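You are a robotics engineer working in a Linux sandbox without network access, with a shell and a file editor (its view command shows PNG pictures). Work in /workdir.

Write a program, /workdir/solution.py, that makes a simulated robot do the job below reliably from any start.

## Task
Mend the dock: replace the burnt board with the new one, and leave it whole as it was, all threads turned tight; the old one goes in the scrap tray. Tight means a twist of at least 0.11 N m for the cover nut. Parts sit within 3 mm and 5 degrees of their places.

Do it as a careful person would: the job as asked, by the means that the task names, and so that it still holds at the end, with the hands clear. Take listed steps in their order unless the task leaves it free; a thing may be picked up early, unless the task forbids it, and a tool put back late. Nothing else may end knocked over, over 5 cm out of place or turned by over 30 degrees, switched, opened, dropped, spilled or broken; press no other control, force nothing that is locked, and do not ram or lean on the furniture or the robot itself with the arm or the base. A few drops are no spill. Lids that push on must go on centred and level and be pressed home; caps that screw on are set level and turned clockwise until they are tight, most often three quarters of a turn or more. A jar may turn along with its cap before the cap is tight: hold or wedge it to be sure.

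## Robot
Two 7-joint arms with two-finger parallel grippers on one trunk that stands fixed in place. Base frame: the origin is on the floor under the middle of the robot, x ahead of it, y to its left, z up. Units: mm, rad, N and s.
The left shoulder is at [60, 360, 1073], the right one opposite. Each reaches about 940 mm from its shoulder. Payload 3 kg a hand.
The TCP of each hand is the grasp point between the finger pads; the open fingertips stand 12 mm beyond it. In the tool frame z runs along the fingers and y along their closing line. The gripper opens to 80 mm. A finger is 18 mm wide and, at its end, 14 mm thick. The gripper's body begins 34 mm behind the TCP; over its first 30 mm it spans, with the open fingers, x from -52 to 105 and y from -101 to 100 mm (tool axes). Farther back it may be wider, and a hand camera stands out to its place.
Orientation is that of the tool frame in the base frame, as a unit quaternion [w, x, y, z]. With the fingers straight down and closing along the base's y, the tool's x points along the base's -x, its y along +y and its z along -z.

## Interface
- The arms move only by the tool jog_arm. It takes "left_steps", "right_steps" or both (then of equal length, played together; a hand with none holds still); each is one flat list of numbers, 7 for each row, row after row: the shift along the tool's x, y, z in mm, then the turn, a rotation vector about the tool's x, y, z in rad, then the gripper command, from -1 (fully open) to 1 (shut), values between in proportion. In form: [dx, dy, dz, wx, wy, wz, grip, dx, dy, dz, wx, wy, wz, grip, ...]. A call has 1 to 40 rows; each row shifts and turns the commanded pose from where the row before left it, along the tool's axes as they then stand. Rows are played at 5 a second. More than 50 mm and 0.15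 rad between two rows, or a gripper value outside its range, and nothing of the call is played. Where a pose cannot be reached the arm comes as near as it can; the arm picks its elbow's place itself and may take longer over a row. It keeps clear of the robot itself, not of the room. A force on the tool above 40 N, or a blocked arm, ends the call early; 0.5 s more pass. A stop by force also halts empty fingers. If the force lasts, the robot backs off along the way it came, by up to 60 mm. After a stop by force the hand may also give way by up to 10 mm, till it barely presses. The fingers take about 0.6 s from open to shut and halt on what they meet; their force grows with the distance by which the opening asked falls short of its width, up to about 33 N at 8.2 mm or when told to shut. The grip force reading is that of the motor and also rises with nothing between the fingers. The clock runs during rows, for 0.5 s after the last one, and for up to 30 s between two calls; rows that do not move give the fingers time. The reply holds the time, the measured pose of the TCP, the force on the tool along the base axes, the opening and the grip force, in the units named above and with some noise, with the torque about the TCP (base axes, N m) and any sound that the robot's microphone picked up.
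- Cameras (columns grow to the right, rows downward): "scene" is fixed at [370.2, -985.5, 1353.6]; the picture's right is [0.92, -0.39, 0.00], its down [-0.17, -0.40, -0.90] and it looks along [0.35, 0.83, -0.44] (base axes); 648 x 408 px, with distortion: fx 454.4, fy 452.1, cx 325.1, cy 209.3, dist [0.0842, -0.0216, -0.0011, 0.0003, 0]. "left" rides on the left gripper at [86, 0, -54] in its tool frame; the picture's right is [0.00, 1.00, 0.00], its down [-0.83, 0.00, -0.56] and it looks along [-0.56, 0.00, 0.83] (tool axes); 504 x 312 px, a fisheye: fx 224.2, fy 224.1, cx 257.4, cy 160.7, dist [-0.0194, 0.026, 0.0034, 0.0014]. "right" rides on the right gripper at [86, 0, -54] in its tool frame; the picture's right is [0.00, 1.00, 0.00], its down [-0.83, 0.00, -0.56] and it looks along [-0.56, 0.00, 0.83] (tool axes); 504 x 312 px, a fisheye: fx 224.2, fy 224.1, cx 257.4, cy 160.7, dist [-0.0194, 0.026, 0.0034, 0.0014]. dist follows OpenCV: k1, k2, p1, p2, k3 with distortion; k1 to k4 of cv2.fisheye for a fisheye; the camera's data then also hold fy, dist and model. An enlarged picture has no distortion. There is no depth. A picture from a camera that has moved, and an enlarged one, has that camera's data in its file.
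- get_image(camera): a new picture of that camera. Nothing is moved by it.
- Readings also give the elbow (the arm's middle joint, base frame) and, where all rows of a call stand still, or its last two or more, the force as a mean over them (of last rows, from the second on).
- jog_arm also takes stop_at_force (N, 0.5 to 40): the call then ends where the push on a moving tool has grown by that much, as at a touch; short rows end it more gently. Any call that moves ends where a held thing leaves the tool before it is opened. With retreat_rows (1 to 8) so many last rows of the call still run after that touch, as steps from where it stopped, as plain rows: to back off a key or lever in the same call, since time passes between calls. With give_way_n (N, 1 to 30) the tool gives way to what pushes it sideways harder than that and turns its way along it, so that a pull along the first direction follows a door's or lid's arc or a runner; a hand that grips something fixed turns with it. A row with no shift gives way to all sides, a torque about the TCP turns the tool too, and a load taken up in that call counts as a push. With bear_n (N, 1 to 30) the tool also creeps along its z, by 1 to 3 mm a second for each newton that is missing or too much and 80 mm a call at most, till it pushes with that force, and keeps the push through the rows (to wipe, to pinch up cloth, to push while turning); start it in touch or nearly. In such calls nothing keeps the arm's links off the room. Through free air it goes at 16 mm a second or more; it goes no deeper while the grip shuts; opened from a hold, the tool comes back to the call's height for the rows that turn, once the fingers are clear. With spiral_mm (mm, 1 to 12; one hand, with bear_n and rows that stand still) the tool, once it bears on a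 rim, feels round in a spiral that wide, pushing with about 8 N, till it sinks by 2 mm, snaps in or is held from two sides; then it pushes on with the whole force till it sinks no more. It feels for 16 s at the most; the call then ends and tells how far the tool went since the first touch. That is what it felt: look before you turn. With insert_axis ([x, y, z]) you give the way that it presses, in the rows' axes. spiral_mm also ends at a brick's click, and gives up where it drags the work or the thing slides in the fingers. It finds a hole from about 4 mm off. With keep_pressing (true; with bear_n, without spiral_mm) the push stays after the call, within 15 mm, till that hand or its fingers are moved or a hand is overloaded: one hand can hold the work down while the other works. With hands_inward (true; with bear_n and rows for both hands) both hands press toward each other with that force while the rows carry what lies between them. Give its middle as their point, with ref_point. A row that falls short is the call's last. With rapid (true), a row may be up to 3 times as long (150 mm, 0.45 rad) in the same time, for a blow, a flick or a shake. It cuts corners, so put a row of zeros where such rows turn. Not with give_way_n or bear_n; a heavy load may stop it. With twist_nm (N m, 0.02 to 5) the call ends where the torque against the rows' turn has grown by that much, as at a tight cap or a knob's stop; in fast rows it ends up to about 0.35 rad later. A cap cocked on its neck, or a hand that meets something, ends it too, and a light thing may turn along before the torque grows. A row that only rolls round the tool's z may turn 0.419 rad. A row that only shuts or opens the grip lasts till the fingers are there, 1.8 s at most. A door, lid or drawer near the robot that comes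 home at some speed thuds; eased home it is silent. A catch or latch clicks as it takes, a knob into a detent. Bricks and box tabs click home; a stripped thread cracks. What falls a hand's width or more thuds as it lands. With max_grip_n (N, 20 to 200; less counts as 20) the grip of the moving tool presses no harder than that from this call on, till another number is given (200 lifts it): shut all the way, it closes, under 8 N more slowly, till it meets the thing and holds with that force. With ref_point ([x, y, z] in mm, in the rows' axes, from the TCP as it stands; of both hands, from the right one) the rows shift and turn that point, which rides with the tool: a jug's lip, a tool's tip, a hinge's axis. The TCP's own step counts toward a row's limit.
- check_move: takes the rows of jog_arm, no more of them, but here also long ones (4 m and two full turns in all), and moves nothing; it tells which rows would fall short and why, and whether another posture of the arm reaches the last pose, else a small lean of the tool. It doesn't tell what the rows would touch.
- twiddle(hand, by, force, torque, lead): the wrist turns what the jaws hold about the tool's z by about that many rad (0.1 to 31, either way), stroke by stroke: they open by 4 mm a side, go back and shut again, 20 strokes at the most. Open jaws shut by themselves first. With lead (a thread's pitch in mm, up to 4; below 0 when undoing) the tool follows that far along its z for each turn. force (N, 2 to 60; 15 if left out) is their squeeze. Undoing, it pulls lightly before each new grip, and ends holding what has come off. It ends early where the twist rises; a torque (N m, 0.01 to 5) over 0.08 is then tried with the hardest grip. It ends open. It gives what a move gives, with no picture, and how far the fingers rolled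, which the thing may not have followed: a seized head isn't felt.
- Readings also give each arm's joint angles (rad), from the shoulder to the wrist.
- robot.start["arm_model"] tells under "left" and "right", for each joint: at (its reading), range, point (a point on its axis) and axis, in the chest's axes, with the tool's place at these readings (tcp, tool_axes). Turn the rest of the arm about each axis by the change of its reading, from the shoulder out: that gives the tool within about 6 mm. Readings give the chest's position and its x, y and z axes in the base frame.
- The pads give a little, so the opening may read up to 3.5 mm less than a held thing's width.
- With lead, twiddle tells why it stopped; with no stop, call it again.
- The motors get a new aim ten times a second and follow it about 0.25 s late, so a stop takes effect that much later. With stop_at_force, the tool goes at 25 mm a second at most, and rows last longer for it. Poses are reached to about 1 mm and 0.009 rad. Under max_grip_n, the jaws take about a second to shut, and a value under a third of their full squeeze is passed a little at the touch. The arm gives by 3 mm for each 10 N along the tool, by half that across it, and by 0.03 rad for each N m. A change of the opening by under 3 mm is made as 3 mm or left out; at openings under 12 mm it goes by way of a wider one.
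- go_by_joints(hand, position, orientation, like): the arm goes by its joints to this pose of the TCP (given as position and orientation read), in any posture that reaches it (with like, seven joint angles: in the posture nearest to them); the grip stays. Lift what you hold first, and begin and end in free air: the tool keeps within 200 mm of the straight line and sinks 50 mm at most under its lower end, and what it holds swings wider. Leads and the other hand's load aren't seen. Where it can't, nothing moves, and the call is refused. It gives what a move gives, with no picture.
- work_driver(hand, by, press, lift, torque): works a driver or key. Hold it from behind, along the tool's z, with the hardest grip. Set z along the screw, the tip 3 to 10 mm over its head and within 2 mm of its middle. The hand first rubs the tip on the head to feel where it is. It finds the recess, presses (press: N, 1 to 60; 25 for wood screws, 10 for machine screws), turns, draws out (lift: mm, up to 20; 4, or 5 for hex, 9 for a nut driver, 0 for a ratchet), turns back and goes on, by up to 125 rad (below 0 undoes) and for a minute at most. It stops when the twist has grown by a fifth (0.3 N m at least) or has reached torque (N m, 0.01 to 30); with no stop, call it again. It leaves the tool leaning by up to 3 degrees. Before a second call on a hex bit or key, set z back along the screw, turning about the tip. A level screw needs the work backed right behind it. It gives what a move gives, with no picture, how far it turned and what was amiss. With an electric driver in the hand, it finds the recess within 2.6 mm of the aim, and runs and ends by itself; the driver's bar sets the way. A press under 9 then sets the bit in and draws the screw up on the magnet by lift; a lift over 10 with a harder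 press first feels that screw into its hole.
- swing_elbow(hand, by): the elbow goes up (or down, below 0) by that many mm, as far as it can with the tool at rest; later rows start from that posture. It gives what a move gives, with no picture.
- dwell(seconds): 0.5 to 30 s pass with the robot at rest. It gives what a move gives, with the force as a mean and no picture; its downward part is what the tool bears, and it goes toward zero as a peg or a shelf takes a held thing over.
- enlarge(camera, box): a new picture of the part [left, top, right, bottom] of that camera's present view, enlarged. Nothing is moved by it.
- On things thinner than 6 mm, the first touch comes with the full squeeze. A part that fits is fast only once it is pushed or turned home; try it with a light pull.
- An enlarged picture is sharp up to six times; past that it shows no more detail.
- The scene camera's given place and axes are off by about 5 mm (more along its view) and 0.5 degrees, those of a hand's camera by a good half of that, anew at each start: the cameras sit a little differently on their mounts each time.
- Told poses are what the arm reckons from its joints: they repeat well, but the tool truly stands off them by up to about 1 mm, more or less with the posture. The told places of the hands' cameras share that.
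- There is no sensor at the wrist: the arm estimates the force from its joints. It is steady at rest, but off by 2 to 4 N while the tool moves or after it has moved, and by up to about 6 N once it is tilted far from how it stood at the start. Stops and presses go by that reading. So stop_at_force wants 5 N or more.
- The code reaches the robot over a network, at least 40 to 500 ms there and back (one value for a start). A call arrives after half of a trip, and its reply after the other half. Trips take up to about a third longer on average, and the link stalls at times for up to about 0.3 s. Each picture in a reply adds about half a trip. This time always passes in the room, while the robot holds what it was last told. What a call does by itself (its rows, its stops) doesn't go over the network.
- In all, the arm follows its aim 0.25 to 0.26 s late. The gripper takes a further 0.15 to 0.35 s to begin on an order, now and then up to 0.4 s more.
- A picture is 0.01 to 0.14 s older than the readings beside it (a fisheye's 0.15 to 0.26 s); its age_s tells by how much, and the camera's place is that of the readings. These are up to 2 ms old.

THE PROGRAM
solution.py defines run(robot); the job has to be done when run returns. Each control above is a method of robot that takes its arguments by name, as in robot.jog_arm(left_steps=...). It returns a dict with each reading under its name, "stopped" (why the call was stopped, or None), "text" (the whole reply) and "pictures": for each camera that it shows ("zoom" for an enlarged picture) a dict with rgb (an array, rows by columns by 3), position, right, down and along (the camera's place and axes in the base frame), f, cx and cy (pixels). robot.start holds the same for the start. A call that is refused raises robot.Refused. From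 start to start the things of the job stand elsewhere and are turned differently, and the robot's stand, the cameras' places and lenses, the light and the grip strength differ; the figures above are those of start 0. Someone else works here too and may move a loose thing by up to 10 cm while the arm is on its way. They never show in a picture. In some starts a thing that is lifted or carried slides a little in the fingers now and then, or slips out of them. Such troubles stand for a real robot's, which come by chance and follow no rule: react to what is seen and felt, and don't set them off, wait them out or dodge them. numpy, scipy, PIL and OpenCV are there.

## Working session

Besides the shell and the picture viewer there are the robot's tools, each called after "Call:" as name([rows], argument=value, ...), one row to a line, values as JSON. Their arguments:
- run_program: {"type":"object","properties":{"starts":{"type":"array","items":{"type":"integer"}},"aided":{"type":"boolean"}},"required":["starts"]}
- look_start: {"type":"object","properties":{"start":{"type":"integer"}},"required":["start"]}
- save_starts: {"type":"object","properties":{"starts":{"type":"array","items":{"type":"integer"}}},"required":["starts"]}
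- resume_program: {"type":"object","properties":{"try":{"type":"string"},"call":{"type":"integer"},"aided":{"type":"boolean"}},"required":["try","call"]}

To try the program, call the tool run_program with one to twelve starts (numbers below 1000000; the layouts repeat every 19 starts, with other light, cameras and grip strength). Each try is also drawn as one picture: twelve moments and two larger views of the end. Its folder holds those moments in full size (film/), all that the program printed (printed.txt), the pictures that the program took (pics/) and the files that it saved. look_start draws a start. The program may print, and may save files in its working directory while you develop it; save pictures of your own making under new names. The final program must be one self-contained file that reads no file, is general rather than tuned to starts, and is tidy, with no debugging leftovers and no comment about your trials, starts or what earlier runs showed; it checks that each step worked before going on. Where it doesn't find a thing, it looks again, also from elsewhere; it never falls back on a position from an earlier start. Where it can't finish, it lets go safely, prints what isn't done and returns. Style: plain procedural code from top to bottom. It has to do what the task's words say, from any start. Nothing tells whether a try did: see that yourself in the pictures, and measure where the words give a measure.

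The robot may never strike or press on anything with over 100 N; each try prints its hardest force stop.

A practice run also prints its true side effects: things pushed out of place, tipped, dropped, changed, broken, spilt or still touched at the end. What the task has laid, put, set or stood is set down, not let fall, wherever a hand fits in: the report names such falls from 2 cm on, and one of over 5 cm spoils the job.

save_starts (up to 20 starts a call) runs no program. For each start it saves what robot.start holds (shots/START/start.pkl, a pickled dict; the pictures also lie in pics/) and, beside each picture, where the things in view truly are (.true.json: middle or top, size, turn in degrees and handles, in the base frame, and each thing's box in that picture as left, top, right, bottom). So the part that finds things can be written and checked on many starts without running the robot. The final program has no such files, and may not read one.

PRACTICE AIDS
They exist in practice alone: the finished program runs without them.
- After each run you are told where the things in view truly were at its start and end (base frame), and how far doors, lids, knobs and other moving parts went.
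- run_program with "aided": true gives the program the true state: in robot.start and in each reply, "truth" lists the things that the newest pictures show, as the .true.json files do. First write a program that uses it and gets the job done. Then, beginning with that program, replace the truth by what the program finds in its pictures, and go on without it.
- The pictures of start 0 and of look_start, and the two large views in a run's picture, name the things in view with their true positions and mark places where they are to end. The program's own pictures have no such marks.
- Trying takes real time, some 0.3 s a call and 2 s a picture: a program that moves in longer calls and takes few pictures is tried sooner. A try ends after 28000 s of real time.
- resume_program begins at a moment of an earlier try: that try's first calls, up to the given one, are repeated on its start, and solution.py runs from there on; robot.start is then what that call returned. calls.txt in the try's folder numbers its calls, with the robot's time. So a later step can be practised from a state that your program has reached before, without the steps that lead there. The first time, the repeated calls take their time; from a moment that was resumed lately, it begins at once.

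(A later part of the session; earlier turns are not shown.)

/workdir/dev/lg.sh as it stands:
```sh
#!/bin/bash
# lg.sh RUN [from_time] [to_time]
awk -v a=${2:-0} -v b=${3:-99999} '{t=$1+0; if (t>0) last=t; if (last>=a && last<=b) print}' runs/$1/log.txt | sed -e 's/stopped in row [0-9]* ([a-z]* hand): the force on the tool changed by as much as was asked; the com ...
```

Call:
run_program(starts=[7,11,15,4,5,8,9,10,12,13,14,16])

```text
start 7: the program ran to its end; ended at 1350 s after 343 calls; force stops 0; side effects: none; picture: runs/019_start7/film.png
truly, at the start (base frame, mm): dock housing middle [727.0, -22.0, 881.0], turned -89.0 degrees; new board middle [645.0, 121.0, 866.0], turned 22.0 degrees; dock cover middle [727.0, -22.0, 904.0], turned -89.0 degrees; cover nut middle [726.0, 34.0, 902.0], turned -89.0 degrees; cover nut middle [728.0, -78.0, 902.0], turned -89.0 degrees; scrap tray top [744.0, -171.0, 862.0], turned -86.0 degrees; foam pad middle [722.0, 156.0, 862.0], turned -86.0 degrees; scrap tray middle [744.0, -171.0, 870.0], turned -86.0 degrees; dock leaflet middle [732.0, -499.0, 983.0], turned -94.0 degrees
truly, at the end (base frame, mm): dock housing middle [726.0, -20.0, 881.0], turned -89.0 degrees; new board middle [726.0, -20.0, 876.0], turned -89.0 degrees; shield can middle [726.0, -20.0, 876.0], turned -89.0 degrees; dock cover middle [726.0, -21.0, 904.0], turned -88.0 degrees; cover nut middle [724.0, 36.0, 902.0], turned -142.0 degrees; cover nut middle [727.0, -76.0, 902.0], turned 41.0 degrees; burnt board middle [754.0, -173.0, 870.0], turned 96.0 degrees; scrap tray top [744.0, -171.0, 862.0], turned -86.0 degrees; dock leaflet middle [732.0, -499.0, 983.0], turned -94.0 degrees
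truly, parts that move: function key switch slides from 0 (shut) to 0 (open) mm: -0 at the start, -0 to -0 on the way, -0 at the end; quote key switch slides from 0 (shut) to 0 (open) mm: -0 at the start, -0 to -0 on the way, -0 at the end; shift key switch slides from 0 (shut) to 0 (open) mm: -0 at the start, -0 to -0 on the way, -0 at the end; tilde key switch slides from 0 (shut) to 0 (open) mm: -0 at the start, -0 to -0 on the way, -0 at the end; tab key switch slides from 0 (shut) to 0 (open) mm: -0 at the start, -0 to -0 on the way, -0 at the end; escape key switch slides from 0 (shut) to 0 (open) mm: -0 at the start, -0 to -0 on the way, -0 at the end; rewind key switch slides from 0 (shut) to 0 (open) mm: -0 at the start, -0 to -0 on the way, -0 at the end; menu key switch slides from 0 (shut) to 0 (open) mm: -0 at the start, -0 to -0 on the way, -0 at the end
The dock is mended.
real 1815

start 11: the program ran to its end; ended at 1454 s after 387 calls; force stops 0; side effects: none; picture: runs/019_start11/film.png
truly, at the start (base frame, mm): dock housing middle [691.0, -71.0, 881.0], turned -97.0 degrees; new board middle [724.0, 120.0, 872.0], turned -27.0 degrees; dock cover middle [691.0, -71.0, 904.0], turned -97.0 degrees; cover nut middle [698.0, -16.0, 902.0], turned -97.0 degrees; cover nut middle [685.0, -127.0, 902.0], turned -97.0 degrees; scrap tray top [666.0, -231.0, 862.0], turned -95.0 degrees; dock leaflet middle [697.0, -538.0, 983.0], turned -91.0 degrees; foam pad middle [696.0, 96.0, 862.0], turned -95.0 degrees; scrap tray middle [666.0, -231.0, 870.0], turned -95.0 degrees; repair mat middle [681.0, -63.0, 854.0], turned -95.0 degrees; needle file middle [831.0, -41.0, 855.0], turned -90.0 degrees; printed spacer block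 middle [870.0, 200.0, 857.0], turned -85.0 degrees; keyboard circuit board middle [896.0, -27.0, 857.0], turned -88.0 degrees; cover glass middle [870.0, 360.0, 851.0], turned -94.0 degrees
truly, at the end (base frame, mm): dock housing middle [689.0, -72.0, 881.0], turned -97.0 degrees; dock cover middle [688.0, -71.0, 904.0], turned -97.0 degrees; cover nut middle [695.0, -16.0, 902.0], turned -159.0 degrees; cover nut middle [682.0, -127.0, 902.0], turned 42.0 degrees; burnt board middle [673.0, -236.0, 870.0], turned 81.0 degrees; scrap tray top [666.0, -231.0, 862.0], turned -95.0 degrees; dock leaflet middle [697.0, -538.0, 983.0], turned -91.0 degrees
truly, parts that move: function key switch slides from 0 (shut) to 0 (open) mm: -0 at the start, -0 to -0 on the way, -0 at the end; quote key switch slides from 0 (shut) to 0 (open) mm: -0 at the start, -0 to -0 on the way, -0 at the end; shift key switch slides from 0 (shut) to 0 (open) mm: -0 at the start, -0 to -0 on the way, -0 at the end; tilde key switch slides from 0 (shut) to 0 (open) mm: -0 at the start, -0 to -0 on the way, -0 at the end; tab key switch slides from 0 (shut) to 0 (open) mm: -0 at the start, -0 to -0 on the way, -0 at the end; escape key switch slides from 0 (shut) to 0 (open) mm: -0 at the start, -0 to -0 on the way, -0 at the end; control key switch slides from 0 (shut) to 0 (open) mm: -0 at the start, -0 to -0 on the way, -0 at the end; rewind key switch slides from 0 (shut) to 0 (open) mm: -0 at the start, -0 to -0 on the way, -0 at the end
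Setback: the left nut slipped out of the fingers.
The dock is mended.
real 1905

start 15: the program ran to its end; ended at 1679 s after 413 calls; force stops 0; side effects: none; picture: runs/019_start15/film.png
truly, at the start (base frame, mm): dock housing middle [778.0, -34.0, 881.0], turned -92.0 degrees; new board middle [702.0, 139.0, 866.0], turned 100.0 degrees; dock cover middle [778.0, -34.0, 904.0], turned -92.0 degrees; cover nut middle [779.0, 22.0, 902.0], turned -92.0 degrees; cover nut middle [776.0, -90.0, 902.0], turned -92.0 degrees; scrap tray top [750.0, -223.0, 862.0], turned -91.0 degrees; foam pad middle [755.0, 105.0, 862.0], turned -91.0 degrees; scrap tray middle [750.0, -223.0, 870.0], turned -91.0 degrees; dock leaflet middle [717.0, -526.0, 983.0], turned -89.0 degrees; repair mat middle [752.0, -55.0, 854.0], turned -91.0 degrees; printed spacer block middle [920.0, 200.0, 857.0], turned -85.0 degrees; needle file middle [881.0, -41.0, 855.0], turned -90.0 degrees; cover glass middle [920.0, 360.0, 851.0], turned -94.0 degrees
truly, at the end (base frame, mm): dock housing middle [777.0, -31.0, 881.0], turned -92.0 degrees; new board middle [777.0, -31.0, 876.0], turned -93.0 degrees; dock cover middle [776.0, -31.0, 904.0], turned -93.0 degrees; cover nut middle [779.0, 25.0, 902.0], turned -62.0 degrees; cover nut middle [774.0, -87.0, 902.0], turned 38.0 degrees; burnt board middle [752.0, -226.0, 870.0], turned 81.0 degrees; scrap tray top [750.0, -223.0, 862.0], turned -91.0 degrees; dock leaflet middle [717.0, -526.0, 983.0], turned -89.0 degrees
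truly, parts that move: tilde key switch slides from 0 (shut) to 0 (open) mm: -0 at the start, -0 to -0 on the way, -0 at the end; quote key switch slides from 0 (shut) to 0 (open) mm: -0 at the start, -0 to -0 on the way, -0 at the end; escape key switch slides from 0 (shut) to 0 (open) mm: -0 at the start, -0 to -0 on the way, -0 at the end; tab key switch slides from 0 (shut) to 0 (open) mm: -0 at the start, -0 to -0 on the way, -0 at the end; function key switch slides from 0 (shut) to 0 (open) mm: -0 at the start, -0 to -0 on the way, -0 at the end; shift key switch slides from 0 (shut) to 0 (open) mm: -0 at the start, -0 to -0 on the way, -0 at the end; one key switch slides from 0 (shut) to 0 (open) mm: -0 at the start, -0 to -0 on the way, -0 at the end; menu key switch slides from 0 (shut) to 0 (open) mm: -0 at the start, -0 to -0 on the way, -0 at the end
The dock is mended.
real 2059

start 4: the program ran to its end; ended at 1275 s after 346 calls; force stops 0; side effects: none; picture: runs/019_start4/film.png
truly, at the start (base frame, mm): dock housing middle [794.0, 198.0, 881.0], turned -90.0 degrees; new board middle [867.0, 352.0, 866.0], turned -77.0 degrees; dock cover middle [794.0, 198.0, 904.0], turned -90.0 degrees; cover nut middle [793.0, 254.0, 902.0], turned -90.0 degrees; scrap tray top [768.0, 50.0, 862.0], turned -175.0 degrees; foam pad middle [791.0, 332.0, 862.0], turned -94.0 degrees; scrap tray middle [768.0, 50.0, 870.0], turned -175.0 degrees; repair mat middle [781.0, 173.0, 854.0], turned -94.0 degrees; dock leaflet middle [771.0, -380.0, 983.0], turned -91.0 degrees
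truly, at the end (base frame, mm): dock housing middle [792.0, 198.0, 881.0], turned -91.0 degrees; dock cover middle [792.0, 199.0, 904.0], turned -90.0 degrees; cover nut middle [793.0, 254.0, 902.0], turned -139.0 degrees; cover nut middle [791.0, 142.0, 902.0], turned 177.0 degrees; burnt board middle [755.0, 49.0, 870.0], turned -90.0 degrees; scrap tray top [768.0, 50.0, 862.0], turned -175.0 degrees; dock leaflet middle [771.0, -380.0, 983.0], turned -91.0 degrees
truly, parts that move: escape key switch slides from 0 (shut) to 0 (open) mm: -0 at the start, -0 to -0 on the way, -0 at the end; tilde key switch slides from 0 (shut) to 0 (open) mm: -0 at the start, -0 to -0 on the way, -0 at the end; tab key switch slides from 0 (shut) to 0 (open) mm: -0 at the start, -0 to -0 on the way, -0 at the end; rewind key switch slides from 0 (shut) to 0 (open) mm: -0 at the start, -0 to -0 on the way, -0 at the end; quote key switch slides from 0 (shut) to 0 (open) mm: -0 at the start, -0 to -0 on the way, -0 at the end; menu key switch slides from 0 (shut) to 0 (open) mm: -0 at the start, -0 to -0 on the way, -0 at the end; up key switch slides from 0 (shut) to 0 (open) mm: -0 at the start, -0 to -0 on the way, -0 at the end; down key switch slides from 0 (shut) to 0 (open) mm: -0 at the start, -0 to -0 on the way, -0 at the end
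The dock is mended.
real 1808

start 5: the program ran to its end; ended at 683 s after 164 calls; force stops 0; side effects: none; picture: runs/019_start5/film.png
truly, at the start (base frame, mm): dock housing middle [612.0, 59.0, 881.0], turned -96.0 degrees; new board middle [630.0, 251.0, 872.0], turned -40.0 degrees; dock cover middle [612.0, 59.0, 904.0], turned -96.0 degrees; cover nut middle [618.0, 115.0, 902.0], turned -96.0 degrees; cover nut middle [607.0, 4.0, 902.0], turned -96.0 degrees; scrap tray top [594.0, -91.0, 862.0], turned 90.0 degrees; foam pad middle [616.0, 201.0, 862.0], turned -91.0 degrees; scrap tray middle [594.0, -91.0, 870.0], turned 90.0 degrees; printed spacer block middle [820.0, 250.0, 857.0], turned -85.0 degrees; cover glass middle [820.0, 410.0, 851.0], turned -94.0 degrees; repair mat middle [614.0, 41.0, 854.0], turned -91.0 degrees; dock leaflet middle [616.0, -490.0, 983.0], turned -91.0 degrees; needle file middle [781.0, 9.0, 855.0], turned -90.0 degrees; steel parts dish middle [950.0, 250.0, 871.0], turned -90.0 degrees; sanding block middle [940.0, 390.0, 865.0], turned -86.0 degrees; keyboard circuit board middle [846.0, 23.0, 857.0], turned -88.0 degrees
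truly, at the end (base frame, mm): dock housing middle [612.0, 60.0, 881.0], turned -96.0 degrees; new board middle [631.0, 254.0, 871.0], turned -39.0 degrees; shield can middle [553.0, 323.0, 863.0], turned -96.0 degrees; dock cover middle [661.0, 373.0, 861.0], turned -96.0 degrees; cover nut middle [552.0, 162.0, 863.0], turned -137.0 degrees; cover nut middle [569.0, 233.0, 863.0], turned -100.0 degrees; burnt board middle [598.0, -94.0, 870.0], turned -97.0 degrees; scrap tray top [594.0, -90.0, 862.0], turned 90.0 degrees; dock leaflet middle [616.0, -490.0, 983.0], turned -91.0 degrees
truly, parts that move: escape key switch slides from 0 (shut) to 0 (open) mm: -0 at the start, -0 to -0 on the way, -0 at the end; tilde key switch slides from 0 (shut) to 0 (open) mm: -0 at the start, -0 to -0 on the way, -0 at the end; tab key switch slides from 0 (shut) to 0 (open) mm: -0 at the start, -0 to -0 on the way, -0 at the end; quote key switch slides from 0 (shut) to 0 (open) mm: -0 at the start, -0 to -0 on the way, -0 at the end; menu key switch slides from 0 (shut) to 0 (open) mm: -0 at the start, -0 to -0 on the way, -0 at the end; one key switch slides from 0 (shut) to 0 (open) mm: -0 at the start, -0 to -0 on the way, -0 at the end
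Stopped: no hand reaches the place for the burnt board. Not done: scrap the burnt board; fit the new board; put back the shield; put back the cover; tighten the left nut; tighten the right nut; check the scrap tray.
real 954

start 8: the program ran to its end; ended at 1334 s after 342 calls; force stops 0; side effects: none; picture: runs/019_start8/film.png
truly, at the start (base frame, mm): dock housing middle [721.0, 21.0, 881.0], turned -90.0 degrees; new board middle [727.0, 281.0, 858.0], turned -156.0 degrees; dock cover middle [721.0, 21.0, 904.0], turned -90.0 degrees; cover nut middle [721.0, 77.0, 902.0], turned -90.0 degrees; cover nut middle [720.0, -35.0, 902.0], turned -90.0 degrees; scrap tray top [690.0, -135.0, 862.0], turned 71.0 degrees; scrap tray middle [690.0, -135.0, 870.0], turned 71.0 degrees; dock leaflet middle [750.0, -512.0, 983.0], turned -91.0 degrees; foam pad middle [745.0, 162.0, 862.0], turned -92.0 degrees; repair mat middle [738.0, 3.0, 854.0], turned -92.0 degrees
truly, at the end (base frame, mm): dock housing middle [719.0, 22.0, 881.0], turned -91.0 degrees; dock cover middle [719.0, 21.0, 904.0], turned -91.0 degrees; cover nut middle [721.0, 78.0, 902.0], turned 175.0 degrees; cover nut middle [718.0, -34.0, 902.0], turned -144.0 degrees; burnt board middle [680.0, -128.0, 870.0], turned -111.0 degrees; scrap tray top [690.0, -135.0, 862.0], turned 71.0 degrees; dock leaflet middle [750.0, -512.0, 983.0], turned -91.0 degrees
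truly, parts that move: tilde key switch slides from 0 (shut) to 0 (open) mm: -0 at the start, -0 to -0 on the way, -0 at the end; escape key switch slides from 0 (shut) to 0 (open) mm: -0 at the start, -0 to -0 on the way, -0 at the end; quote key switch slides from 0 (shut) to 0 (open) mm: -0 at the start, -0 to -0 on the way, -0 at the end; tab key switch slides from 0 (shut) to 0 (open) mm: -0 at the start, -0 to -0 on the way, -0 at the end; function key switch slides from 0 (shut) to 0 (open) mm: -0 at the start, -0 to -0 on the way, -0 at the end; shift key switch slides from 0 (shut) to 0 (open) mm: -0 at the start, -0 to -0 on the way, -0 at the end; a key switch slides from 0 (shut) to 0 (open) mm: -0 at the start, -0 to -0 on the way, -0 at the end; control key switch slides from 0 (shut) to 0 (open) mm: -0 at the start, -0 to -0 on the way, -0 at the end
The dock is mended.
real 1815

start 9: the program ran to its end; ended at 1251 s after 325 calls; force stops 0; side effects: none; picture: runs/019_start9/film.png
truly, at the start (base frame, mm): dock housing middle [605.0, 75.0, 881.0], turned -92.0 degrees; new board middle [503.0, 164.0, 866.0], turned 142.0 degrees; dock cover middle [605.0, 75.0, 904.0], turned -92.0 degrees; cover nut middle [607.0, 131.0, 902.0], turned -92.0 degrees; cover nut middle [603.0, 19.0, 902.0], turned -92.0 degrees; scrap tray top [591.0, -127.0, 862.0], turned -90.0 degrees; scrap tray middle [591.0, -127.0, 870.0], turned -90.0 degrees; foam pad middle [591.0, 201.0, 862.0], turned -90.0 degrees; dock leaflet middle [585.0, -510.0, 983.0], turned -90.0 degrees; repair mat middle [591.0, 41.0, 854.0], turned -90.0 degrees; printed spacer block middle [770.0, 250.0, 857.0], turned -85.0 degrees; cover glass middle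 [770.0, 410.0, 851.0], turned -94.0 degrees; needle file middle [731.0, 9.0, 855.0], turned -90.0 degrees; front panel middle [830.0, -83.0, 856.0], turned -86.0 degrees
truly, at the end (base frame, mm): dock housing middle [601.0, 76.0, 881.0], turned -92.0 degrees; dock cover middle [601.0, 76.0, 904.0], turned -92.0 degrees; cover nut middle [603.0, 132.0, 902.0], turned -156.0 degrees; cover nut middle [599.0, 20.0, 902.0], turned -159.0 degrees; burnt board middle [594.0, -131.0, 870.0], turned -94.0 degrees; scrap tray top [591.0, -127.0, 862.0], turned -90.0 degrees; dock leaflet middle [585.0, -510.0, 983.0], turned -90.0 degrees
truly, parts that move: escape key switch slides from 0 (shut) to 0 (open) mm: -0 at the start, -0 to -0 on the way, -0 at the end; tilde key switch slides from 0 (shut) to 0 (open) mm: -0 at the start, -0 to -0 on the way, -0 at the end; rewind key switch slides from 0 (shut) to 0 (open) mm: -0 at the start, -0 to -0 on the way, -0 at the end; tab key switch slides from 0 (shut) to 0 (open) mm: -0 at the start, -0 to -0 on the way, -0 at the end; menu key switch slides from 0 (shut) to 0 (open) mm: -0 at the start, -0 to -0 on the way, -0 at the end; one key switch slides from 0 (shut) to 0 (open) mm: -0 at the start, -0 to -0 on the way, -0 at the end; quote key switch slides from 0 (shut) to 0 (open) mm: -0 at the start, -0 to -0 on the way, -0 at the end; up key switch slides from 0 (shut) to 0 (open) mm: -0 at the start, -0 to -0 on the way, -0 at the end
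The dock is mended.
real 1795

start 10: the program ran to its end; ended at 1293 s after 332 calls; force stops 0; side effects: none; picture: runs/019_start10/film.png
truly, at the start (base frame, mm): dock housing middle [628.0, 68.0, 881.0], turned -89.0 degrees; new board middle [665.0, 186.0, 870.0], turned 14.0 degrees; dock cover middle [628.0, 68.0, 904.0], turned -89.0 degrees; cover nut middle [627.0, 124.0, 902.0], turned -89.0 degrees; cover nut middle [629.0, 12.0, 902.0], turned -89.0 degrees; scrap tray top [605.0, -102.0, 862.0], turned -154.0 degrees; dock leaflet middle [637.0, -497.0, 983.0], turned -94.0 degrees; foam pad middle [622.0, 199.0, 862.0], turned -86.0 degrees; scrap tray middle [605.0, -102.0, 870.0], turned -154.0 degrees; printed spacer block middle [820.0, 250.0, 857.0], turned -85.0 degrees; cover glass middle [820.0, 410.0, 851.0], turned -94.0 degrees; front panel middle [880.0, -83.0, 856.0], turned -86.0 degrees; repair mat middle [635.0, 39.0, 854.0], turned -86.0 degrees; soldering iron cord middle [901.0, -447.0, 857.0]; needle file middle [781.0, 9.0, 855.0], turned -90.0 degrees; antistatic zip bag middle [919.0, -83.0, 857.0], turned -86.0 degrees
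truly, at the end (base frame, mm): dock housing middle [626.0, 68.0, 881.0], turned -89.0 degrees; dock cover middle [626.0, 68.0, 904.0], turned -88.0 degrees; cover nut middle [625.0, 124.0, 902.0], turned 175.0 degrees; cover nut middle [627.0, 12.0, 902.0], turned -141.0 degrees; burnt board middle [602.0, -103.0, 870.0], turned -98.0 degrees; scrap tray top [605.0, -102.0, 862.0], turned -154.0 degrees; dock leaflet middle [637.0, -497.0, 983.0], turned -94.0 degrees
truly, parts that move: alcohol spray trigger turns from 0 (shut) to 20 (open) degrees: -0 at the start, -0 to -0 on the way, -0 at the end; escape key switch slides from 0 (shut) to 0 (open) mm: -0 at the start, -0 to -0 on the way, -0 at the end; tilde key switch slides from 0 (shut) to 0 (open) mm: -0 at the start, -0 to -0 on the way, -0 at the end; rewind key switch slides from 0 (shut) to 0 (open) mm: -0 at the start, -0 to -0 on the way, -0 at the end; tab key switch slides from 0 (shut) to 0 (open) mm: -0 at the start, -0 to -0 on the way, -0 at the end; quote key switch slides from 0 (shut) to 0 (open) mm: -0 at the start, -0 to -0 on the way, -0 at the end; menu key switch slides from 0 (shut) to 0 (open) mm: -0 at the start, -0 to -0 on the way, -0 at the end; digital scale tare button slides from 0 (shut) to 2 (open) mm: -0 at the start, -0 to -0 on the way, -0 at the end
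The dock is mended.
real 1876

start 12: the program ran to its end; ended at 1247 s after 336 calls; force stops 0; side effects: none; picture: runs/019_start12/film.png
truly, at the start (base frame, mm): dock housing middle [711.0, 174.0, 881.0], turned -85.0 degrees; new board middle [683.0, 303.0, 871.0], turned -176.0 degrees; dock cover middle [711.0, 174.0, 904.0], turned -85.0 degrees; cover nut middle [706.0, 230.0, 902.0], turned -85.0 degrees; cover nut middle [716.0, 119.0, 902.0], turned -85.0 degrees; scrap tray top [697.0, 27.0, 862.0], turned -91.0 degrees; foam pad middle [701.0, 355.0, 862.0], turned -91.0 degrees; scrap tray middle [697.0, 27.0, 870.0], turned -91.0 degrees; repair mat middle [699.0, 195.0, 854.0], turned -91.0 degrees; dock leaflet middle [711.0, -383.0, 983.0], turned -90.0 degrees; printed spacer block middle [870.0, 400.0, 857.0], turned -85.0 degrees; needle file middle [831.0, 159.0, 855.0], turned -90.0 degrees; cover glass middle [870.0, 560.0, 851.0], turned -94.0 degrees; front panel middle [930.0, 67.0, 856.0], turned -86.0 degrees
truly, at the end (base frame, mm): dock housing middle [709.0, 175.0, 881.0], turned -86.0 degrees; dock cover middle [709.0, 175.0, 904.0], turned -86.0 degrees; cover nut middle [705.0, 231.0, 902.0], turned -148.0 degrees; cover nut middle [714.0, 119.0, 902.0], turned -145.0 degrees; burnt board middle [702.0, 22.0, 870.0], turned -95.0 degrees; scrap tray top [697.0, 27.0, 862.0], turned -91.0 degrees; dock leaflet middle [711.0, -383.0, 983.0], turned -90.0 degrees; foam pad middle [701.0, 355.0, 862.0], turned -91.0 degrees
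truly, parts that move: escape key switch slides from 0 (shut) to 0 (open) mm: -0 at the start, -0 to -0 on the way, -0 at the end; tilde key switch slides from 0 (shut) to 0 (open) mm: -0 at the start, -0 to -0 on the way, -0 at the end; tab key switch slides from 0 (shut) to 0 (open) mm: -0 at the start, -0 to -0 on the way, -0 at the end; quote key switch slides from 0 (shut) to 0 (open) mm: -0 at the start, -0 to -0 on the way, -0 at the end; shift key switch slides from 0 (shut) to 0 (open) mm: -0 at the start, -0 to -0 on the way, -0 at the end; function key switch slides from 0 (shut) to 0 (open) mm: -0 at the start, -0 to -0 on the way, -0 at the end; rewind key switch slides from 0 (shut) to 0 (open) mm: -0 at the start, -0 to -0 on the way, -0 at the end; one key switch slides from 0 (shut) to 0 (open) mm: -0 at the start, -0 to -0 on the way, -0 at the end
The dock is mended.
real 1729

start 13: the program ran to its end; ended at 1421 s after 357 calls; force stops 0; side effects: none; picture: runs/019_start13/film.png
truly, at the start (base frame, mm): dock housing middle [718.0, -1.0, 881.0], turned -101.0 degrees; new board middle [650.0, 177.0, 866.0], turned 79.0 degrees; dock cover middle [718.0, -1.0, 904.0], turned -101.0 degrees; cover nut middle [728.0, 55.0, 902.0], turned -101.0 degrees; cover nut middle [707.0, -56.0, 902.0], turned -101.0 degrees; scrap tray top [715.0, -185.0, 862.0], turned -91.0 degrees; foam pad middle [720.0, 143.0, 862.0], turned -91.0 degrees; dock leaflet middle [749.0, -488.0, 983.0], turned -89.0 degrees; scrap tray middle [715.0, -185.0, 870.0], turned -91.0 degrees; repair mat middle [718.0, -17.0, 854.0], turned -91.0 degrees; printed spacer block middle [920.0, 250.0, 857.0], turned -85.0 degrees; needle file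 middle [881.0, 9.0, 855.0], turned -90.0 degrees
truly, at the end (base frame, mm): dock housing middle [715.0, 0.0, 881.0], turned -101.0 degrees; dock cover middle [714.0, 0.0, 904.0], turned -101.0 degrees; cover nut middle [725.0, 55.0, 902.0], turned 169.0 degrees; cover nut middle [704.0, -55.0, 902.0], turned -122.0 degrees; burnt board middle [724.0, -189.0, 870.0], turned 90.0 degrees; scrap tray top [716.0, -185.0, 862.0], turned -91.0 degrees; dock leaflet middle [749.0, -488.0, 983.0], turned -89.0 degrees
truly, parts that move: tilde key switch slides from 0 (shut) to 0 (open) mm: -0 at the start, -0 to -0 on the way, -0 at the end; quote key switch slides from 0 (shut) to 0 (open) mm: -0 at the start, -0 to -0 on the way, -0 at the end; function key switch slides from 0 (shut) to 0 (open) mm: -0 at the start, -0 to -0 on the way, -0 at the end; escape key switch slides from 0 (shut) to 0 (open) mm: -0 at the start, -0 to -0 on the way, -0 at the end; tab key switch slides from 0 (shut) to 0 (open) mm: -0 at the start, -0 to -0 on the way, -0 at the end; shift key switch slides from 0 (shut) to 0 (open) mm: -0 at the start, -0 to -0 on the way, -0 at the end; q key switch slides from 0 (shut) to 0 (open) mm: -0 at the start, -0 to -0 on the way, -0 at the end
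Setback: the right nut lies otherwise than planned for.
The dock is mended.
real 1905

start 14: the program ran to its end; ended at 1342 s after 334 calls; force stops 0; side effects: none; picture: runs/019_start14/film.png
truly, at the start (base frame, mm): dock housing middle [699.0, 82.0, 881.0], turned -88.0 degrees; new board middle [747.0, 255.0, 871.0], turned -35.0 degrees; dock cover middle [699.0, 82.0, 904.0], turned -88.0 degrees; cover nut middle [698.0, 138.0, 902.0], turned -88.0 degrees; cover nut middle [701.0, 26.0, 902.0], turned -88.0 degrees; scrap tray top [716.0, -69.0, 862.0], turned -164.0 degrees; scrap tray middle [716.0, -69.0, 870.0], turned -164.0 degrees; foam pad middle [709.0, 244.0, 862.0], turned -90.0 degrees; dock leaflet middle [689.0, -397.0, 983.0], turned -89.0 degrees; repair mat middle [708.0, 84.0, 854.0], turned -90.0 degrees; printed spacer block middle [870.0, 350.0, 857.0], turned -85.0 degrees
truly, at the end (base frame, mm): dock housing middle [700.0, 82.0, 881.0], turned -89.0 degrees; dock cover middle [700.0, 82.0, 904.0], turned -89.0 degrees; cover nut middle [698.0, 138.0, 902.0], turned -144.0 degrees; cover nut middle [701.0, 26.0, 902.0], turned 169.0 degrees; burnt board middle [700.0, -74.0, 870.0], turned -75.0 degrees; scrap tray top [716.0, -69.0, 862.0], turned -164.0 degrees; dock leaflet middle [689.0, -397.0, 983.0], turned -89.0 degrees
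truly, parts that move: function key switch slides from 0 (shut) to 0 (open) mm: -0 at the start, -0 to -0 on the way, -0 at the end; quote key switch slides from 0 (shut) to 0 (open) mm: -0 at the start, -0 to -0 on the way, -0 at the end; shift key switch slides from 0 (shut) to 0 (open) mm: -0 at the start, -0 to -0 on the way, -0 at the end; tilde key switch slides from 0 (shut) to 0 (open) mm: -0 at the start, -0 to -0 on the way, -0 at the end; tab key switch slides from 0 (shut) to 0 (open) mm: -0 at the start, -0 to -0 on the way, -0 at the end; escape key switch slides from 0 (shut) to 0 (open) mm: -0 at the start, -0 to -0 on the way, -0 at the end; control key switch slides from 0 (shut) to 0 (open) mm: -0 at the start, -0 to -0 on the way, -0 at the end; z key switch slides from 0 (shut) to 0 (open) mm: -0 at the start, -0 to -0 on the way, -0 at the end
The dock is mended.
real 1901

start 16: the program ran to its end; ended at 1262 s after 327 calls; force stops 0; side effects: none; picture: runs/019_start16/film.png
truly, at the start (base frame, mm): dock housing middle [634.0, 76.0, 881.0], turned -96.0 degrees; new board middle [585.0, 273.0, 866.0], turned -117.0 degrees; dock cover middle [634.0, 76.0, 904.0], turned -96.0 degrees; cover nut middle [640.0, 132.0, 902.0], turned -96.0 degrees; cover nut middle [628.0, 20.0, 902.0], turned -96.0 degrees; scrap tray top [649.0, -98.0, 862.0], turned 107.0 degrees; foam pad middle [619.0, 204.0, 862.0], turned -91.0 degrees; scrap tray middle [649.0, -98.0, 870.0], turned 107.0 degrees; dock leaflet middle [637.0, -430.0, 983.0], turned -94.0 degrees; cover glass middle [820.0, 410.0, 851.0], turned -94.0 degrees; printed spacer block middle [820.0, 250.0, 857.0], turned -85.0 degrees; repair mat middle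 [618.0, 44.0, 854.0], turned -91.0 degrees; audio board middle [810.0, 570.0, 853.0], turned -96.0 degrees; front panel middle [880.0, -83.0, 856.0], turned -86.0 degrees; needle file middle [781.0, 9.0, 855.0], turned -90.0 degrees; alcohol spray trigger middle [970.0, 550.0, 1030.0], turned to -0.0 degrees (shut 0.0, open 20.0)
truly, at the end (base frame, mm): dock housing middle [637.0, 76.0, 881.0], turned -95.0 degrees; dock cover middle [637.0, 77.0, 904.0], turned -96.0 degrees; cover nut middle [642.0, 132.0, 902.0], turned -151.0 degrees; cover nut middle [632.0, 21.0, 902.0], turned -146.0 degrees; burnt board middle [649.0, -98.0, 870.0], turned -87.0 degrees; scrap tray top [649.0, -98.0, 862.0], turned 107.0 degrees; dock leaflet middle [637.0, -430.0, 983.0], turned -94.0 degrees
truly, parts that move: alcohol spray trigger turns from 0 (shut) to 20 (open) degrees: -0 at the start, -0 to -0 on the way, -0 at the end; escape key switch slides from 0 (shut) to 0 (open) mm: -0 at the start, -0 to -0 on the way, -0 at the end; tilde key switch slides from 0 (shut) to 0 (open) mm: -0 at the start, -0 to -0 on the way, -0 at the end; rewind key switch slides from 0 (shut) to 0 (open) mm: -0 at the start, -0 to -0 on the way, -0 at the end; tab key switch slides from 0 (shut) to 0 (open) mm: -0 at the start, -0 to -0 on the way, -0 at the end; quote key switch slides from 0 (shut) to 0 (open) mm: -0 at the start, -0 to -0 on the way, -0 at the end; menu key switch slides from 0 (shut) to 0 (open) mm: -0 at the start, -0 to -0 on the way, -0 at the end; one key switch slides from 0 (shut) to 0 (open) mm: -0 at the start, -0 to -0 on the way, -0 at the end
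The dock is mended.
real 1871
```

```bash
cd /workdir && dev/lg.sh 019_start5 600 700; for s in 13 15 4 8; do echo "== $s"; grep -E "twiddle" runs/019_start$s/log.txt | cut -c1-130; done
```

```text
 600.0   > set_down left [552.1 325.0 850.6 y-96.2 t0.0] c125
 611.5       stop: touch  552.8 323.9 880.9 y-96.2 t0.2 51.0 F [0.8, -0.5, 0.3]
 613.0       stop: touch  552.8 324.0 880.9 y-96.2 t0.2 51.0 F [1.9, 0.7, 0.7]
 613.0    lower left [552.1 324.3 878.6 y-96.2 t0.3] -> 2.35
 617.8     fit v37 shield 553.0 324.3 850.2 y-96.4 t0.7 s0.99
 617.8 set_aside -> True
 617.8 > scrap burnt board c133
 622.7    fit v38 housing 611.9 61.2 858.5 y-96.2 t0.3 s0.98
 625.1    fit v39 burnt board 612.0 61.1 868.5 y-96.3 t0.4 s0.83
 625.1  > search left tray [592.66 -88.88 859.57] c137
 630.9   identify v41 tray [590.66 -90.88 858.54] [858.54] -> (0.90, tray, [593.8 -89.6 858.2 y89.8 t1.9])
 639.3  choose_spot burnt board 1 ways -> ({left turn0 op31 odd0.0 tilt0}, [557.9 415.2 850.5 y-0.0 t0.0])
 644.6    fit v44 burnt board 612.1 61.2 868.5 y-96.3 t0.4 s0.84
 644.6  > close_on burnt board {left turn0 op31 odd0.0 tilt0} [557.9 415.2 850.5 y-0.0 t0.0] False c147
 653.6   lower left [612.4 64.2 886.0 y-96.3 t0.0] -> 0.33
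 656.9  > lay_in_tray burnt board {left turn0 op31 odd0.0 tilt0} c154
 661.9     fit v45 tray 594.2 -90.3 855.8 y88.9 t4.1 s0.80
 661.9     fit v45 tray 594.4 -90.4 855.9 y89.0 t4.4 s0.83
 661.9     fit v45 tray 592.9 -87.2 842.9 y-0.5 t3.0 s0.86
 661.9     fit v45 tray 592.5 -86.9 841.6 y-1.7 t5.4 s0.82
 661.9   > set_down left [597.6 -93.6 862.3 y-96.9 t0.0] c156
 669.0       stop: touch  599.3 -90.9 880.2 y-96.9 t0.2 19.0 F [1.8, -0.9, 2.1]
 669.0    lower left [598.0 -90.3 880.0 y-96.9 t0.1] -> 0.20
 674.3    fit v46 burnt board 598.0 -93.4 862.4 y-96.7 t0.4 s0.81
 674.3 scrap -> False
 674.3 > scrap burnt board c163
Stopped: no hand reaches the place for the burnt board. Not done: scrap the burnt board; fit the new board; put back the shield; put back the cover; tighten the left nut;
 674.3 > park left c163
== 13
 149.5  twiddle -31 None -14.312 727.4 54.8 912.3 y89.5 t0.8 28.3
 224.8  twiddle -31 None -15.533 727.2 55.1 914.5 y79.8 t0.5 28.3
 269.6  twiddle -31 it has come off its thread and is still held -9.425 726.6 55.3 920.1 y79.9 t0.9 17.1
 397.6  twiddle -31 None -17.104 707.2 -54.5 913.1 y69.4 t0.8 28.3
 471.8  twiddle -31 None -15.708 706.5 -55.5 914.5 y70.1 t0.9 28.3
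 502.9  twiddle -31 it has come off its thread and is still held -6.283 706.8 -55.0 919.3 y70.5 t0.7 17.1
1005.3  twiddle 31 None 19.024 726.1 54.9 914.7 y124.5 t0.3 28.0
1066.8  twiddle 31 None 15.708 725.5 55.2 914.6 y124.1 t0.7 27.6
1108.5  twiddle 31 the twist at the wrist rose to the torque asked for 3.211 725.6 55.7 914.8 y-79.3 t0.6 26.6
1280.0  twiddle 31 None 17.453 704.7 -54.8 914.2 y124.2 t0.8 27.3
1341.6  twiddle 31 None 15.708 704.2 -54.3 912.9 y123.7 t0.8 26.2
1377.6  twiddle 31 the twist at the wrist rose to the torque asked for 5.236 704.4 -54.7 913.1 y-144.1 t0.7 26.2
== 15
 233.5  twiddle -31 None -15.359 780.4 23.7 912.5 y70.2 t0.7 28.2
 308.2  twiddle -31 None -15.882 780.1 23.4 914.8 y80.8 t0.4 27.9
 352.9  twiddle -31 it has come off its thread and is still held -9.425 779.5 24.6 920.9 y81.1 t0.3 16.6
 483.1  twiddle -31 None -16.581 776.0 -87.7 912.5 y-131.6 t0.3 28.2
 557.0  twiddle -31 None -15.708 775.3 -88.3 913.6 y-131.5 t0.5 28.2
 587.7  twiddle -31 it has come off its thread and is still held -6.283 775.2 -87.6 919.2 y-131.5 t0.6 17.2
1291.5  twiddle 31 None 19.722 779.4 24.2 912.6 y129.2 t0.4 26.1
1352.7  twiddle 31 None 15.533 779.2 26.0 911.4 y138.8 t0.6 26.1
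1377.5  twiddle 31 the twist at the wrist rose to the torque asked for 2.601 778.5 26.2 911.5 y-174.6 t0.6 26.3
1549.1  twiddle 31 None 17.279 775.3 -86.0 912.5 y-90.1 t0.7 27.0
1609.5  twiddle 31 None 15.708 774.1 -85.6 911.4 y-89.8 t0.6 27.2
1645.0  twiddle 31 the twist at the wrist rose to the torque asked for 5.236 774.2 -86.5 910.8 y15.4 t1.1 26.1
== 4
 163.2  twiddle -31 None -17.453 792.8 254.1 914.0 y100.3 t0.5 28.1
 236.7  twiddle -31 None -15.708 792.7 253.9 916.6 y100.6 t0.3 28.1
 266.2  twiddle -31 it has come off its thread and is still held -6.283 792.3 254.3 922.5 y100.5 t0.2 17.2
 393.8  twiddle -31 None -17.279 793.6 142.6 913.9 y90.4 t0.5 28.1
 467.2  twiddle -31 None -15.708 792.2 142.1 915.9 y90.9 t0.4 28.1
 497.3  twiddle -31 it has come off its thread and is still held -6.283 792.7 143.4 922.0 y90.6 t0.5 17.2
 922.9  twiddle 31 None 19.373 793.0 254.4 913.6 y149.3 t0.3 27.8
 983.1  twiddle 31 None 15.708 792.4 254.4 911.9 y148.6 t0.6 27.0
1014.9  twiddle 31 the twist at the wrist rose to the torque asked for 2.601 792.1 255.1 911.8 y-160.9 t0.6 26.0
1160.9  twiddle 31 None 19.722 790.4 143.1 914.2 y130.0 t5.7 28.1
1221.3  twiddle 31 None 15.533 790.9 142.3 913.8 y139.8 t6.1 26.3
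1245.8  twiddle 31 the twist at the wrist rose to the torque asked for 2.601 789.5 141.8 914.3 y-160.3 t6.5 26.0
== 8
 164.1  twiddle -31 None -17.279 720.9 78.3 913.4 y89.7 t0.4 28.2
 236.9  twiddle -31 None -15.708 720.9 78.4 915.0 y90.0 t0.8 28.2
 267.4  twiddle -31 it has come off its thread and is still held -6.283 720.4 78.0 920.7 y89.9 t0.7 17.0
 397.3  twiddle -31 None -17.104 719.6 -33.9 913.0 y80.0 t0.1 28.2
 470.0  twiddle -31 None -15.708 719.9 -33.6 914.6 y80.2 t0.7 28.2
 500.3  twiddle -31 it has come off its thread and is still held -6.283 719.7 -33.0 920.0 y80.3 t0.7 17.3
 971.6  twiddle 31 None 18.85 721.2 78.3 912.6 y134.7 t0.5 28.2
1031.3  twiddle 31 None 15.882 720.6 78.7 909.7 y124.8 t0.6 28.2
1065.3  twiddle 31 the twist at the wrist rose to the torque asked for 4.346 720.6 78.5 909.7 y-72.9 t0.4 28.2
1186.9  twiddle 31 None 19.722 719.2 -33.0 913.3 y128.4 t0.6 28.2
1246.3  twiddle 31 None 15.708 718.4 -33.5 911.0 y127.9 t0.9 26.2
1270.8  twiddle 31 the twist at the wrist rose to the torque asked for 2.601 718.8 -33.7 911.2 y-166.3 t0.5 26.2
```

```bash
cd /workdir && dev/lg.sh 019_start4 1030 1162; grep -h "close_on" runs/019_*/log.txt | grep -v "tilt0" | cut -c1-150
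```

```text
1032.3    fit v86 cover 791.6 199.7 893.5 y-89.7 t0.8 s0.96
1039.3    fit v87+88 stud 791.9 143.4 897.7 y-90.0 t0.0 s0.90
1049.2    fit v89+90 left nut 725.6 294.3 859.5 y-44.7 t0.0 s0.00
1049.2  > search left right nut [725.58 294.54 858.96] c303
1055.1   identify v92 right nut [727.58 344.54 856.32] [856.32 871.32 895.32] -> (0.92, left nut, [734.9 347.0 853.0 y0.0 t0.0])
1064.2   identify v93+94 right nut [734.94 347.   852.99] [851.32 859.32 867.32 875.32 886.32 898.32] -> (0.95, left nut, [729.9 345.6 858.7 y-0.0 t0.1])
1073.7    fit v95+96 left nut 730.0 345.4 858.6 y-0.0 t0.0 s0.95
1073.7  > close_on right nut {left turn0 op30 odd1.5 tilt6} [730.0 345.4 858.6 y-0.0 t0.0] True c315
1084.3   lower left [729.4 345.4 872.1 y-0.0 t6.0] -> 0.08
1084.3      fit v97 left nut 730.0 345.5 858.9 y-0.0 t0.0 s0.90
1084.3   close_range_bias left right nut -> [0.0 0.1 0.3 y0.0 t0.0]
1093.5    fit v98 left nut 799.2 144.0 914.6 y0.3 t5.6 s0.86
1093.5  hold -0.6 -0.0 12.6 y-0.0 t6.0 change [ 0.    0.01  0.82 -0.   -0.01  0.  ]
1093.5    fit v99 stud 791.2 143.2 897.7 y-90.0 t0.0 s0.68
1093.5  > push_home left right nut [791.9 143.4 902.7 y0.1 t0.0] c326
1095.8   align 1 [0.06 0.26 0.94]
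1098.1   lower left [791.2 143.3 915.4 y0.1 t6.0] -> -0.16
1160.9  twiddle 31 None 19.722 790.4 143.1 914.2 y130.0 t5.7 28.1
 708.3  > close_on new board {left turn0 op31 odd0.0 tilt8} [538.1 308.7 850.9 y-0.0 t0.0] True c172
 813.2  > close_on cover {left turn0 op70 odd0.0 tilt4} [628.6 349.7 854.1 y-87.6 t0.0] True c236
 781.8  > close_on new board {left turn0 op31 odd0.0 tilt10} [647.7 329.5 850.5 y-0.0 t0.0] True c194
 684.2  > close_on new board {left turn180 op31 odd1.75 tilt9} [578.6 175.3 851.2 y-180.0 t0.0] True c174
 863.2  > close_on cover {left turn0 op70 odd0.0 tilt4} [717.5 298.2 854.1 y-100.5 t0.0] True c239
 720.1  > close_on new board {left turn0 op31 odd0.0 tilt8} [585.2 81.8 850.9 y-0.0 t0.0] True c172
 784.7  > close_on shield {left turn0 op58 odd0.0 tilt7} [645.3 513.8 850.9 y-88.0 t0.0] True c206
 845.3  > close_on cover {left turn0 op70 odd0.0 tilt4} [704.9 392.6 854.3 y-88.2 t0.0] True c239
 643.7   > close_on cover {left turn0 op70 odd4.0 tilt16} [777.6 261.9 849.9 y-91.8 t0.0] False c112
1120.4  > close_on cover {right turn180 op70 odd0.0 tilt7} [646.3 -122.3 856.0 y-91.9 t0.0] True c305
 678.4  > close_on new board {left turn0 op31 odd0.0 tilt3} [866.5 351.6 859.1 y-76.6 t0.0] True c175
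 734.7  > close_on shield {left turn0 op58 odd0.0 tilt7} [779.9 612.5 851.2 y-90.1 t0.0] True c208
1073.7  > close_on right nut {left turn0 op30 odd1.5 tilt6} [730.0 345.4 858.6 y-0.0 t0.0] True c315
 856.0  > close_on cover {left turn0 op70 odd0.0 tilt4} [710.0 304.0 854.3 y-88.9 t0.0] True c242
 783.8  > close_on cover {left turn0 op70 odd0.0 tilt4} [603.8 352.3 853.8 y-90.8 t0.0] True c227
```

```bash
cd /workdir && cat dev/vt.py; grep -n "^def " src/c_vision.py; sed -n '/^def fit_from/,/^def /p' src/c_vision.py
```

```text
import sys,json,time,glob,os,pickle
for f in ('a_head','b_models','c_vision'): exec(open(f'/workdir/src/{f}.py').read())
np.set_printoptions(precision=2,suppress=True,linewidth=200)
a_=np.radians(34.26)
NOM=np.eye(4);NOM[:3]=np.c_[[0,1,0],[-np.cos(a_),0,-np.sin(a_)],[-np.sin(a_),0,np.cos(a_)],[86,0,-54]]
def load(f,opening=80,mount=None,cast=(0,0)):
    p=json.load(open(f[:-4]+'.json'));p['rgb']=cv2.imread(f)[...,::-1]
    told=np.eye(4);told[:3]=np.c_[p['right'],p['down'],p['along'],p['position']]
    v=make_view(p,told@inverse(NOM)@np.diag([-1.,1,-1,1]),opening,np.eye(4) if mount is None else mount,cast);v['rgb']=p['rgb'];v['name']=f
    return v
def P1(n): return glob.glob(f'/workdir/runs/0*_start1/pics/{n:03d}_[zl]*.png')[0]
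def show(pose): 
    return '%.2f %.2f %.2f yaw %.2f tilt %.2f'%(*pose[:3,3],yaw_of(pose),tilt_of(pose))
def overlay(v,items,Z=2,crop=True,size=500):
    im=v['rgb'][...,::-1].astype(np.float32);im=255*(im/255)**0.7
    im[v['seen']<1]*=[1,0.6,1]
    im=cv2.resize(im.astype(np.uint8),None,fx=Z,fy=Z,interpolation=cv2.INTER_CUBIC);al=[]
    for model,pose in items:
        pts=edge_samples(model,eye_in(v,pose))[0];px=(to_pixels(v,carry_points(pose,pts))+0.5)*Z-0.5;al.append(px)
        for q in px: cv2.circle(im,(int(q[0]*16),int(q[1]*16)),20,(0,0,255),-1,cv2.LINE_AA,4)
    if crop and al:
        al=np.concatenate(al);lo=np.maximum(al.min(0)-25,0);hi=np.minimum(al.max(0)+25,im.shape[1::-1]);c=(lo+hi)/2;r=max((hi-lo).max()/2,20)
        M=np.array([[size/2/r,0,size/2-c[0]*size/2/r],[0,size/2/r,size/2-c[1]*size/2/r]]);im=cv2.warpAffine(im,M,(size,size),flags=cv2.INTER_AREA)
    cv2.putText(im,v['name'].split('/')[-3][-7:]+'/'+v['name'].split('/')[-1][:-4],(3,14),0,0.45,(0,255,255),1)
    return im
def sheet(ims,out,cols=4):
    while len(ims)%cols: ims=ims+[ims[0]*0]
    cv2.imwrite(out,np.vstack([np.hstack(ims[i:i+cols]) for i in range(0,len(ims),cols)]))
def ortho(v,pose,z,span,res=10,gam=0.7):
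    sx,sy=span
    X,Y=np.meshgrid(np.arange(-sx*res,sx*res+1)/res,np.arange(sy*res,-sy*res-1,-1)/res)
    px=to_pixels(v,carry_points(pose,np.stack([X,Y,X*0+z],-1)))
    im=cv2.remap(v['rgb'][...,::-1].copy(),px.astype(np.float32),None,cv2.INTER_CUBIC)
    im=(255*(im/255.)**gam).astype(np.uint8)
    for x in range(-(sx//5)*5,sx+1,5):
        for y in range(-(sy//5)*5,sy+1,5):
            cv2.circle(im,(int((x+sx)*res),int((sy-y)*res)),2 if x%10==0 and y%10==0 else 1,(0,0,255) if x and y else (255,255,0),-1)
    return im
def resid(vs,model,poses):
    out={}
    for v,pose in zip(vs,poses):
        m=match_edges(v,model,pose,1.2);e=-edge_errors([m],pose)
        for p,ee,t in zip(m['points'],e,m['trust']):
            if t<0.5: continue
            for k,s in enumerate(model):
                d=s['planes'][:-2,:3]@p-s['planes'][:-2,3]
                if s['weight'] and abs(d.max())<0.01 and s['low']-.001<=p[2]<=s['high']+.001:
                    n=s['normals'][d.argmax()];side=['+x','+y','-x','-y'][int(np.round(np.arctan2(n[1],n[0])/np.pi*2))%4]
                    lv='T' if abs(p[2]-s['high'])<.001 else 'B' if abs(p[2]-s['low'])<.001 else 'V'
                    out.setdefault((k if len(model)<30 or k<2 else 2,s['colour']),{}).setdefault(side+lv if lv!='V' else 'V',[]).append(ee)
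    for k in sorted(out): print('  ',k,' '.join('%s %.2f(%d)'%(a,np.median(b),len(b)) for a,b in sorted(out[k].items())))

def runviews(run):
    d=f'/workdir/runs/{run}';meta=pickle.load(open(d+'/meta.pkl','rb'))
    fs=sorted(f for f in glob.glob(d+'/pics/*.png'))
    js={f:json.load(open(f[:-4]+'.json')) for f in fs}
    fs=[f for f in fs if not f.split('/')[-1].startswith('000_')]
    k=0
    for m in meta:
        while k<len(fs) and not (np.allclose(js[fs[k]]['position'],m['told'][:3,3],atol=0.06) and np.allclose(js[fs[k]]['along'],m['told'][:3,2],atol=2e-3)): k+=1
        m['file']=fs[k] if k<len(fs) else None;k+=1
    return meta
def mv(m):
    f=m['file'];p=json.load(open(f[:-4]+'.json'));p['rgb']=cv2.imread(f)[...,::-1]
    v=make_view(p,m['pose'],m['width'],m['mount'],m['cast']);v['rgb']=p['rgb'];v['name']=f[:-4]+' v%d.png'%m['n']
    return v
def masked(m):
    v=mv(m)
    if m['load']:
        for solid in SHAPES[m['load']][m.get('lshape',0)]['solid']: v=hide(v,carry_points(m['pose']@m['hold'],solid['corners']*1.04))
    return v
def model_of(name):
    if name=='stud': return STUD
    n,_,k=name.partition('#');return SHAPES[n][int(k or 0)]['model']
16:def tint_of(rgb):
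21:def colour_cast(rgb):
33:def likeness(view, colour, scale, blur=0.0):
53:def camera_pose(view):
57:def to_pixels(view, points):
69:def sample(image, pixels):
76:def pixel_scale(view, point):
82:def hide(view, corners):
93:def told_pose(picture):
99:def lens_of(picture):
105:def make_view(picture, hand, opening, mount, cast):
127:def first_hits(model, eye, points):
142:def colours_at(model, eye, points):
146:def silhouettes(model, eye, most):
162:def patch_samples(model, eye, gap):
178:def edge_samples(model, eye):
187:def eye_in(view, pose):
191:def sweep(views, model, around, span, yaws, keep):
222:def patch_scores(view, samples, poses, blur):
238:def nudged(pose, steps):
246:def settle(views, model, pose, spread):
268:def match_edges(view, model, pose, reach):
297:def edge_errors(matches, pose):
305:def offset_between(pose, other):
311:def refine(views, model, pose, spread, prior=None):
333:def solve_mount(cameras, poses):
353:def colour_match(views, model, pose):
364:def fit_from(views, model, guess, spread, prior=None, prior_spread=None):
384:def poses_by_holes(views):
def fit_from(views, model, guess, spread, prior=None, prior_spread=None):
    """Colours first, then edges. Gives the pose and a score: about 0.8 for the real thing, under 0.4 for others.

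    The shield's holes and the cover's contacts repeat, so these two are also tried one pitch to each side.
    """
    start = settle(views, model, guess, spread)
    prior = guess if prior is None else prior
    prior_spread = 2.0 * np.array(spread) if prior_spread is None else prior_spread
    hops = [(0, 0)] + [(1, 0), (-1, 0), (0, 1), (0, -1)] * (model is SHIELD or model is COVER)
    best = None
    for _ in range(3):
        starts = [start @ pose_at([HOLE_PITCH * i, HOLE_PITCH * j, 0]) for i, j in hops]
        choice = np.argmax([colour_match(views, model, pose) for pose in starts])
        if best is not None and choice == 0:
            break
        start, agreement = refine(views, model, starts[choice], prior_spread, prior)
        best = start, np.sqrt(agreement * max(0.0, colour_match(views, model, start)))
    return best


def poses_by_holes(views):
```

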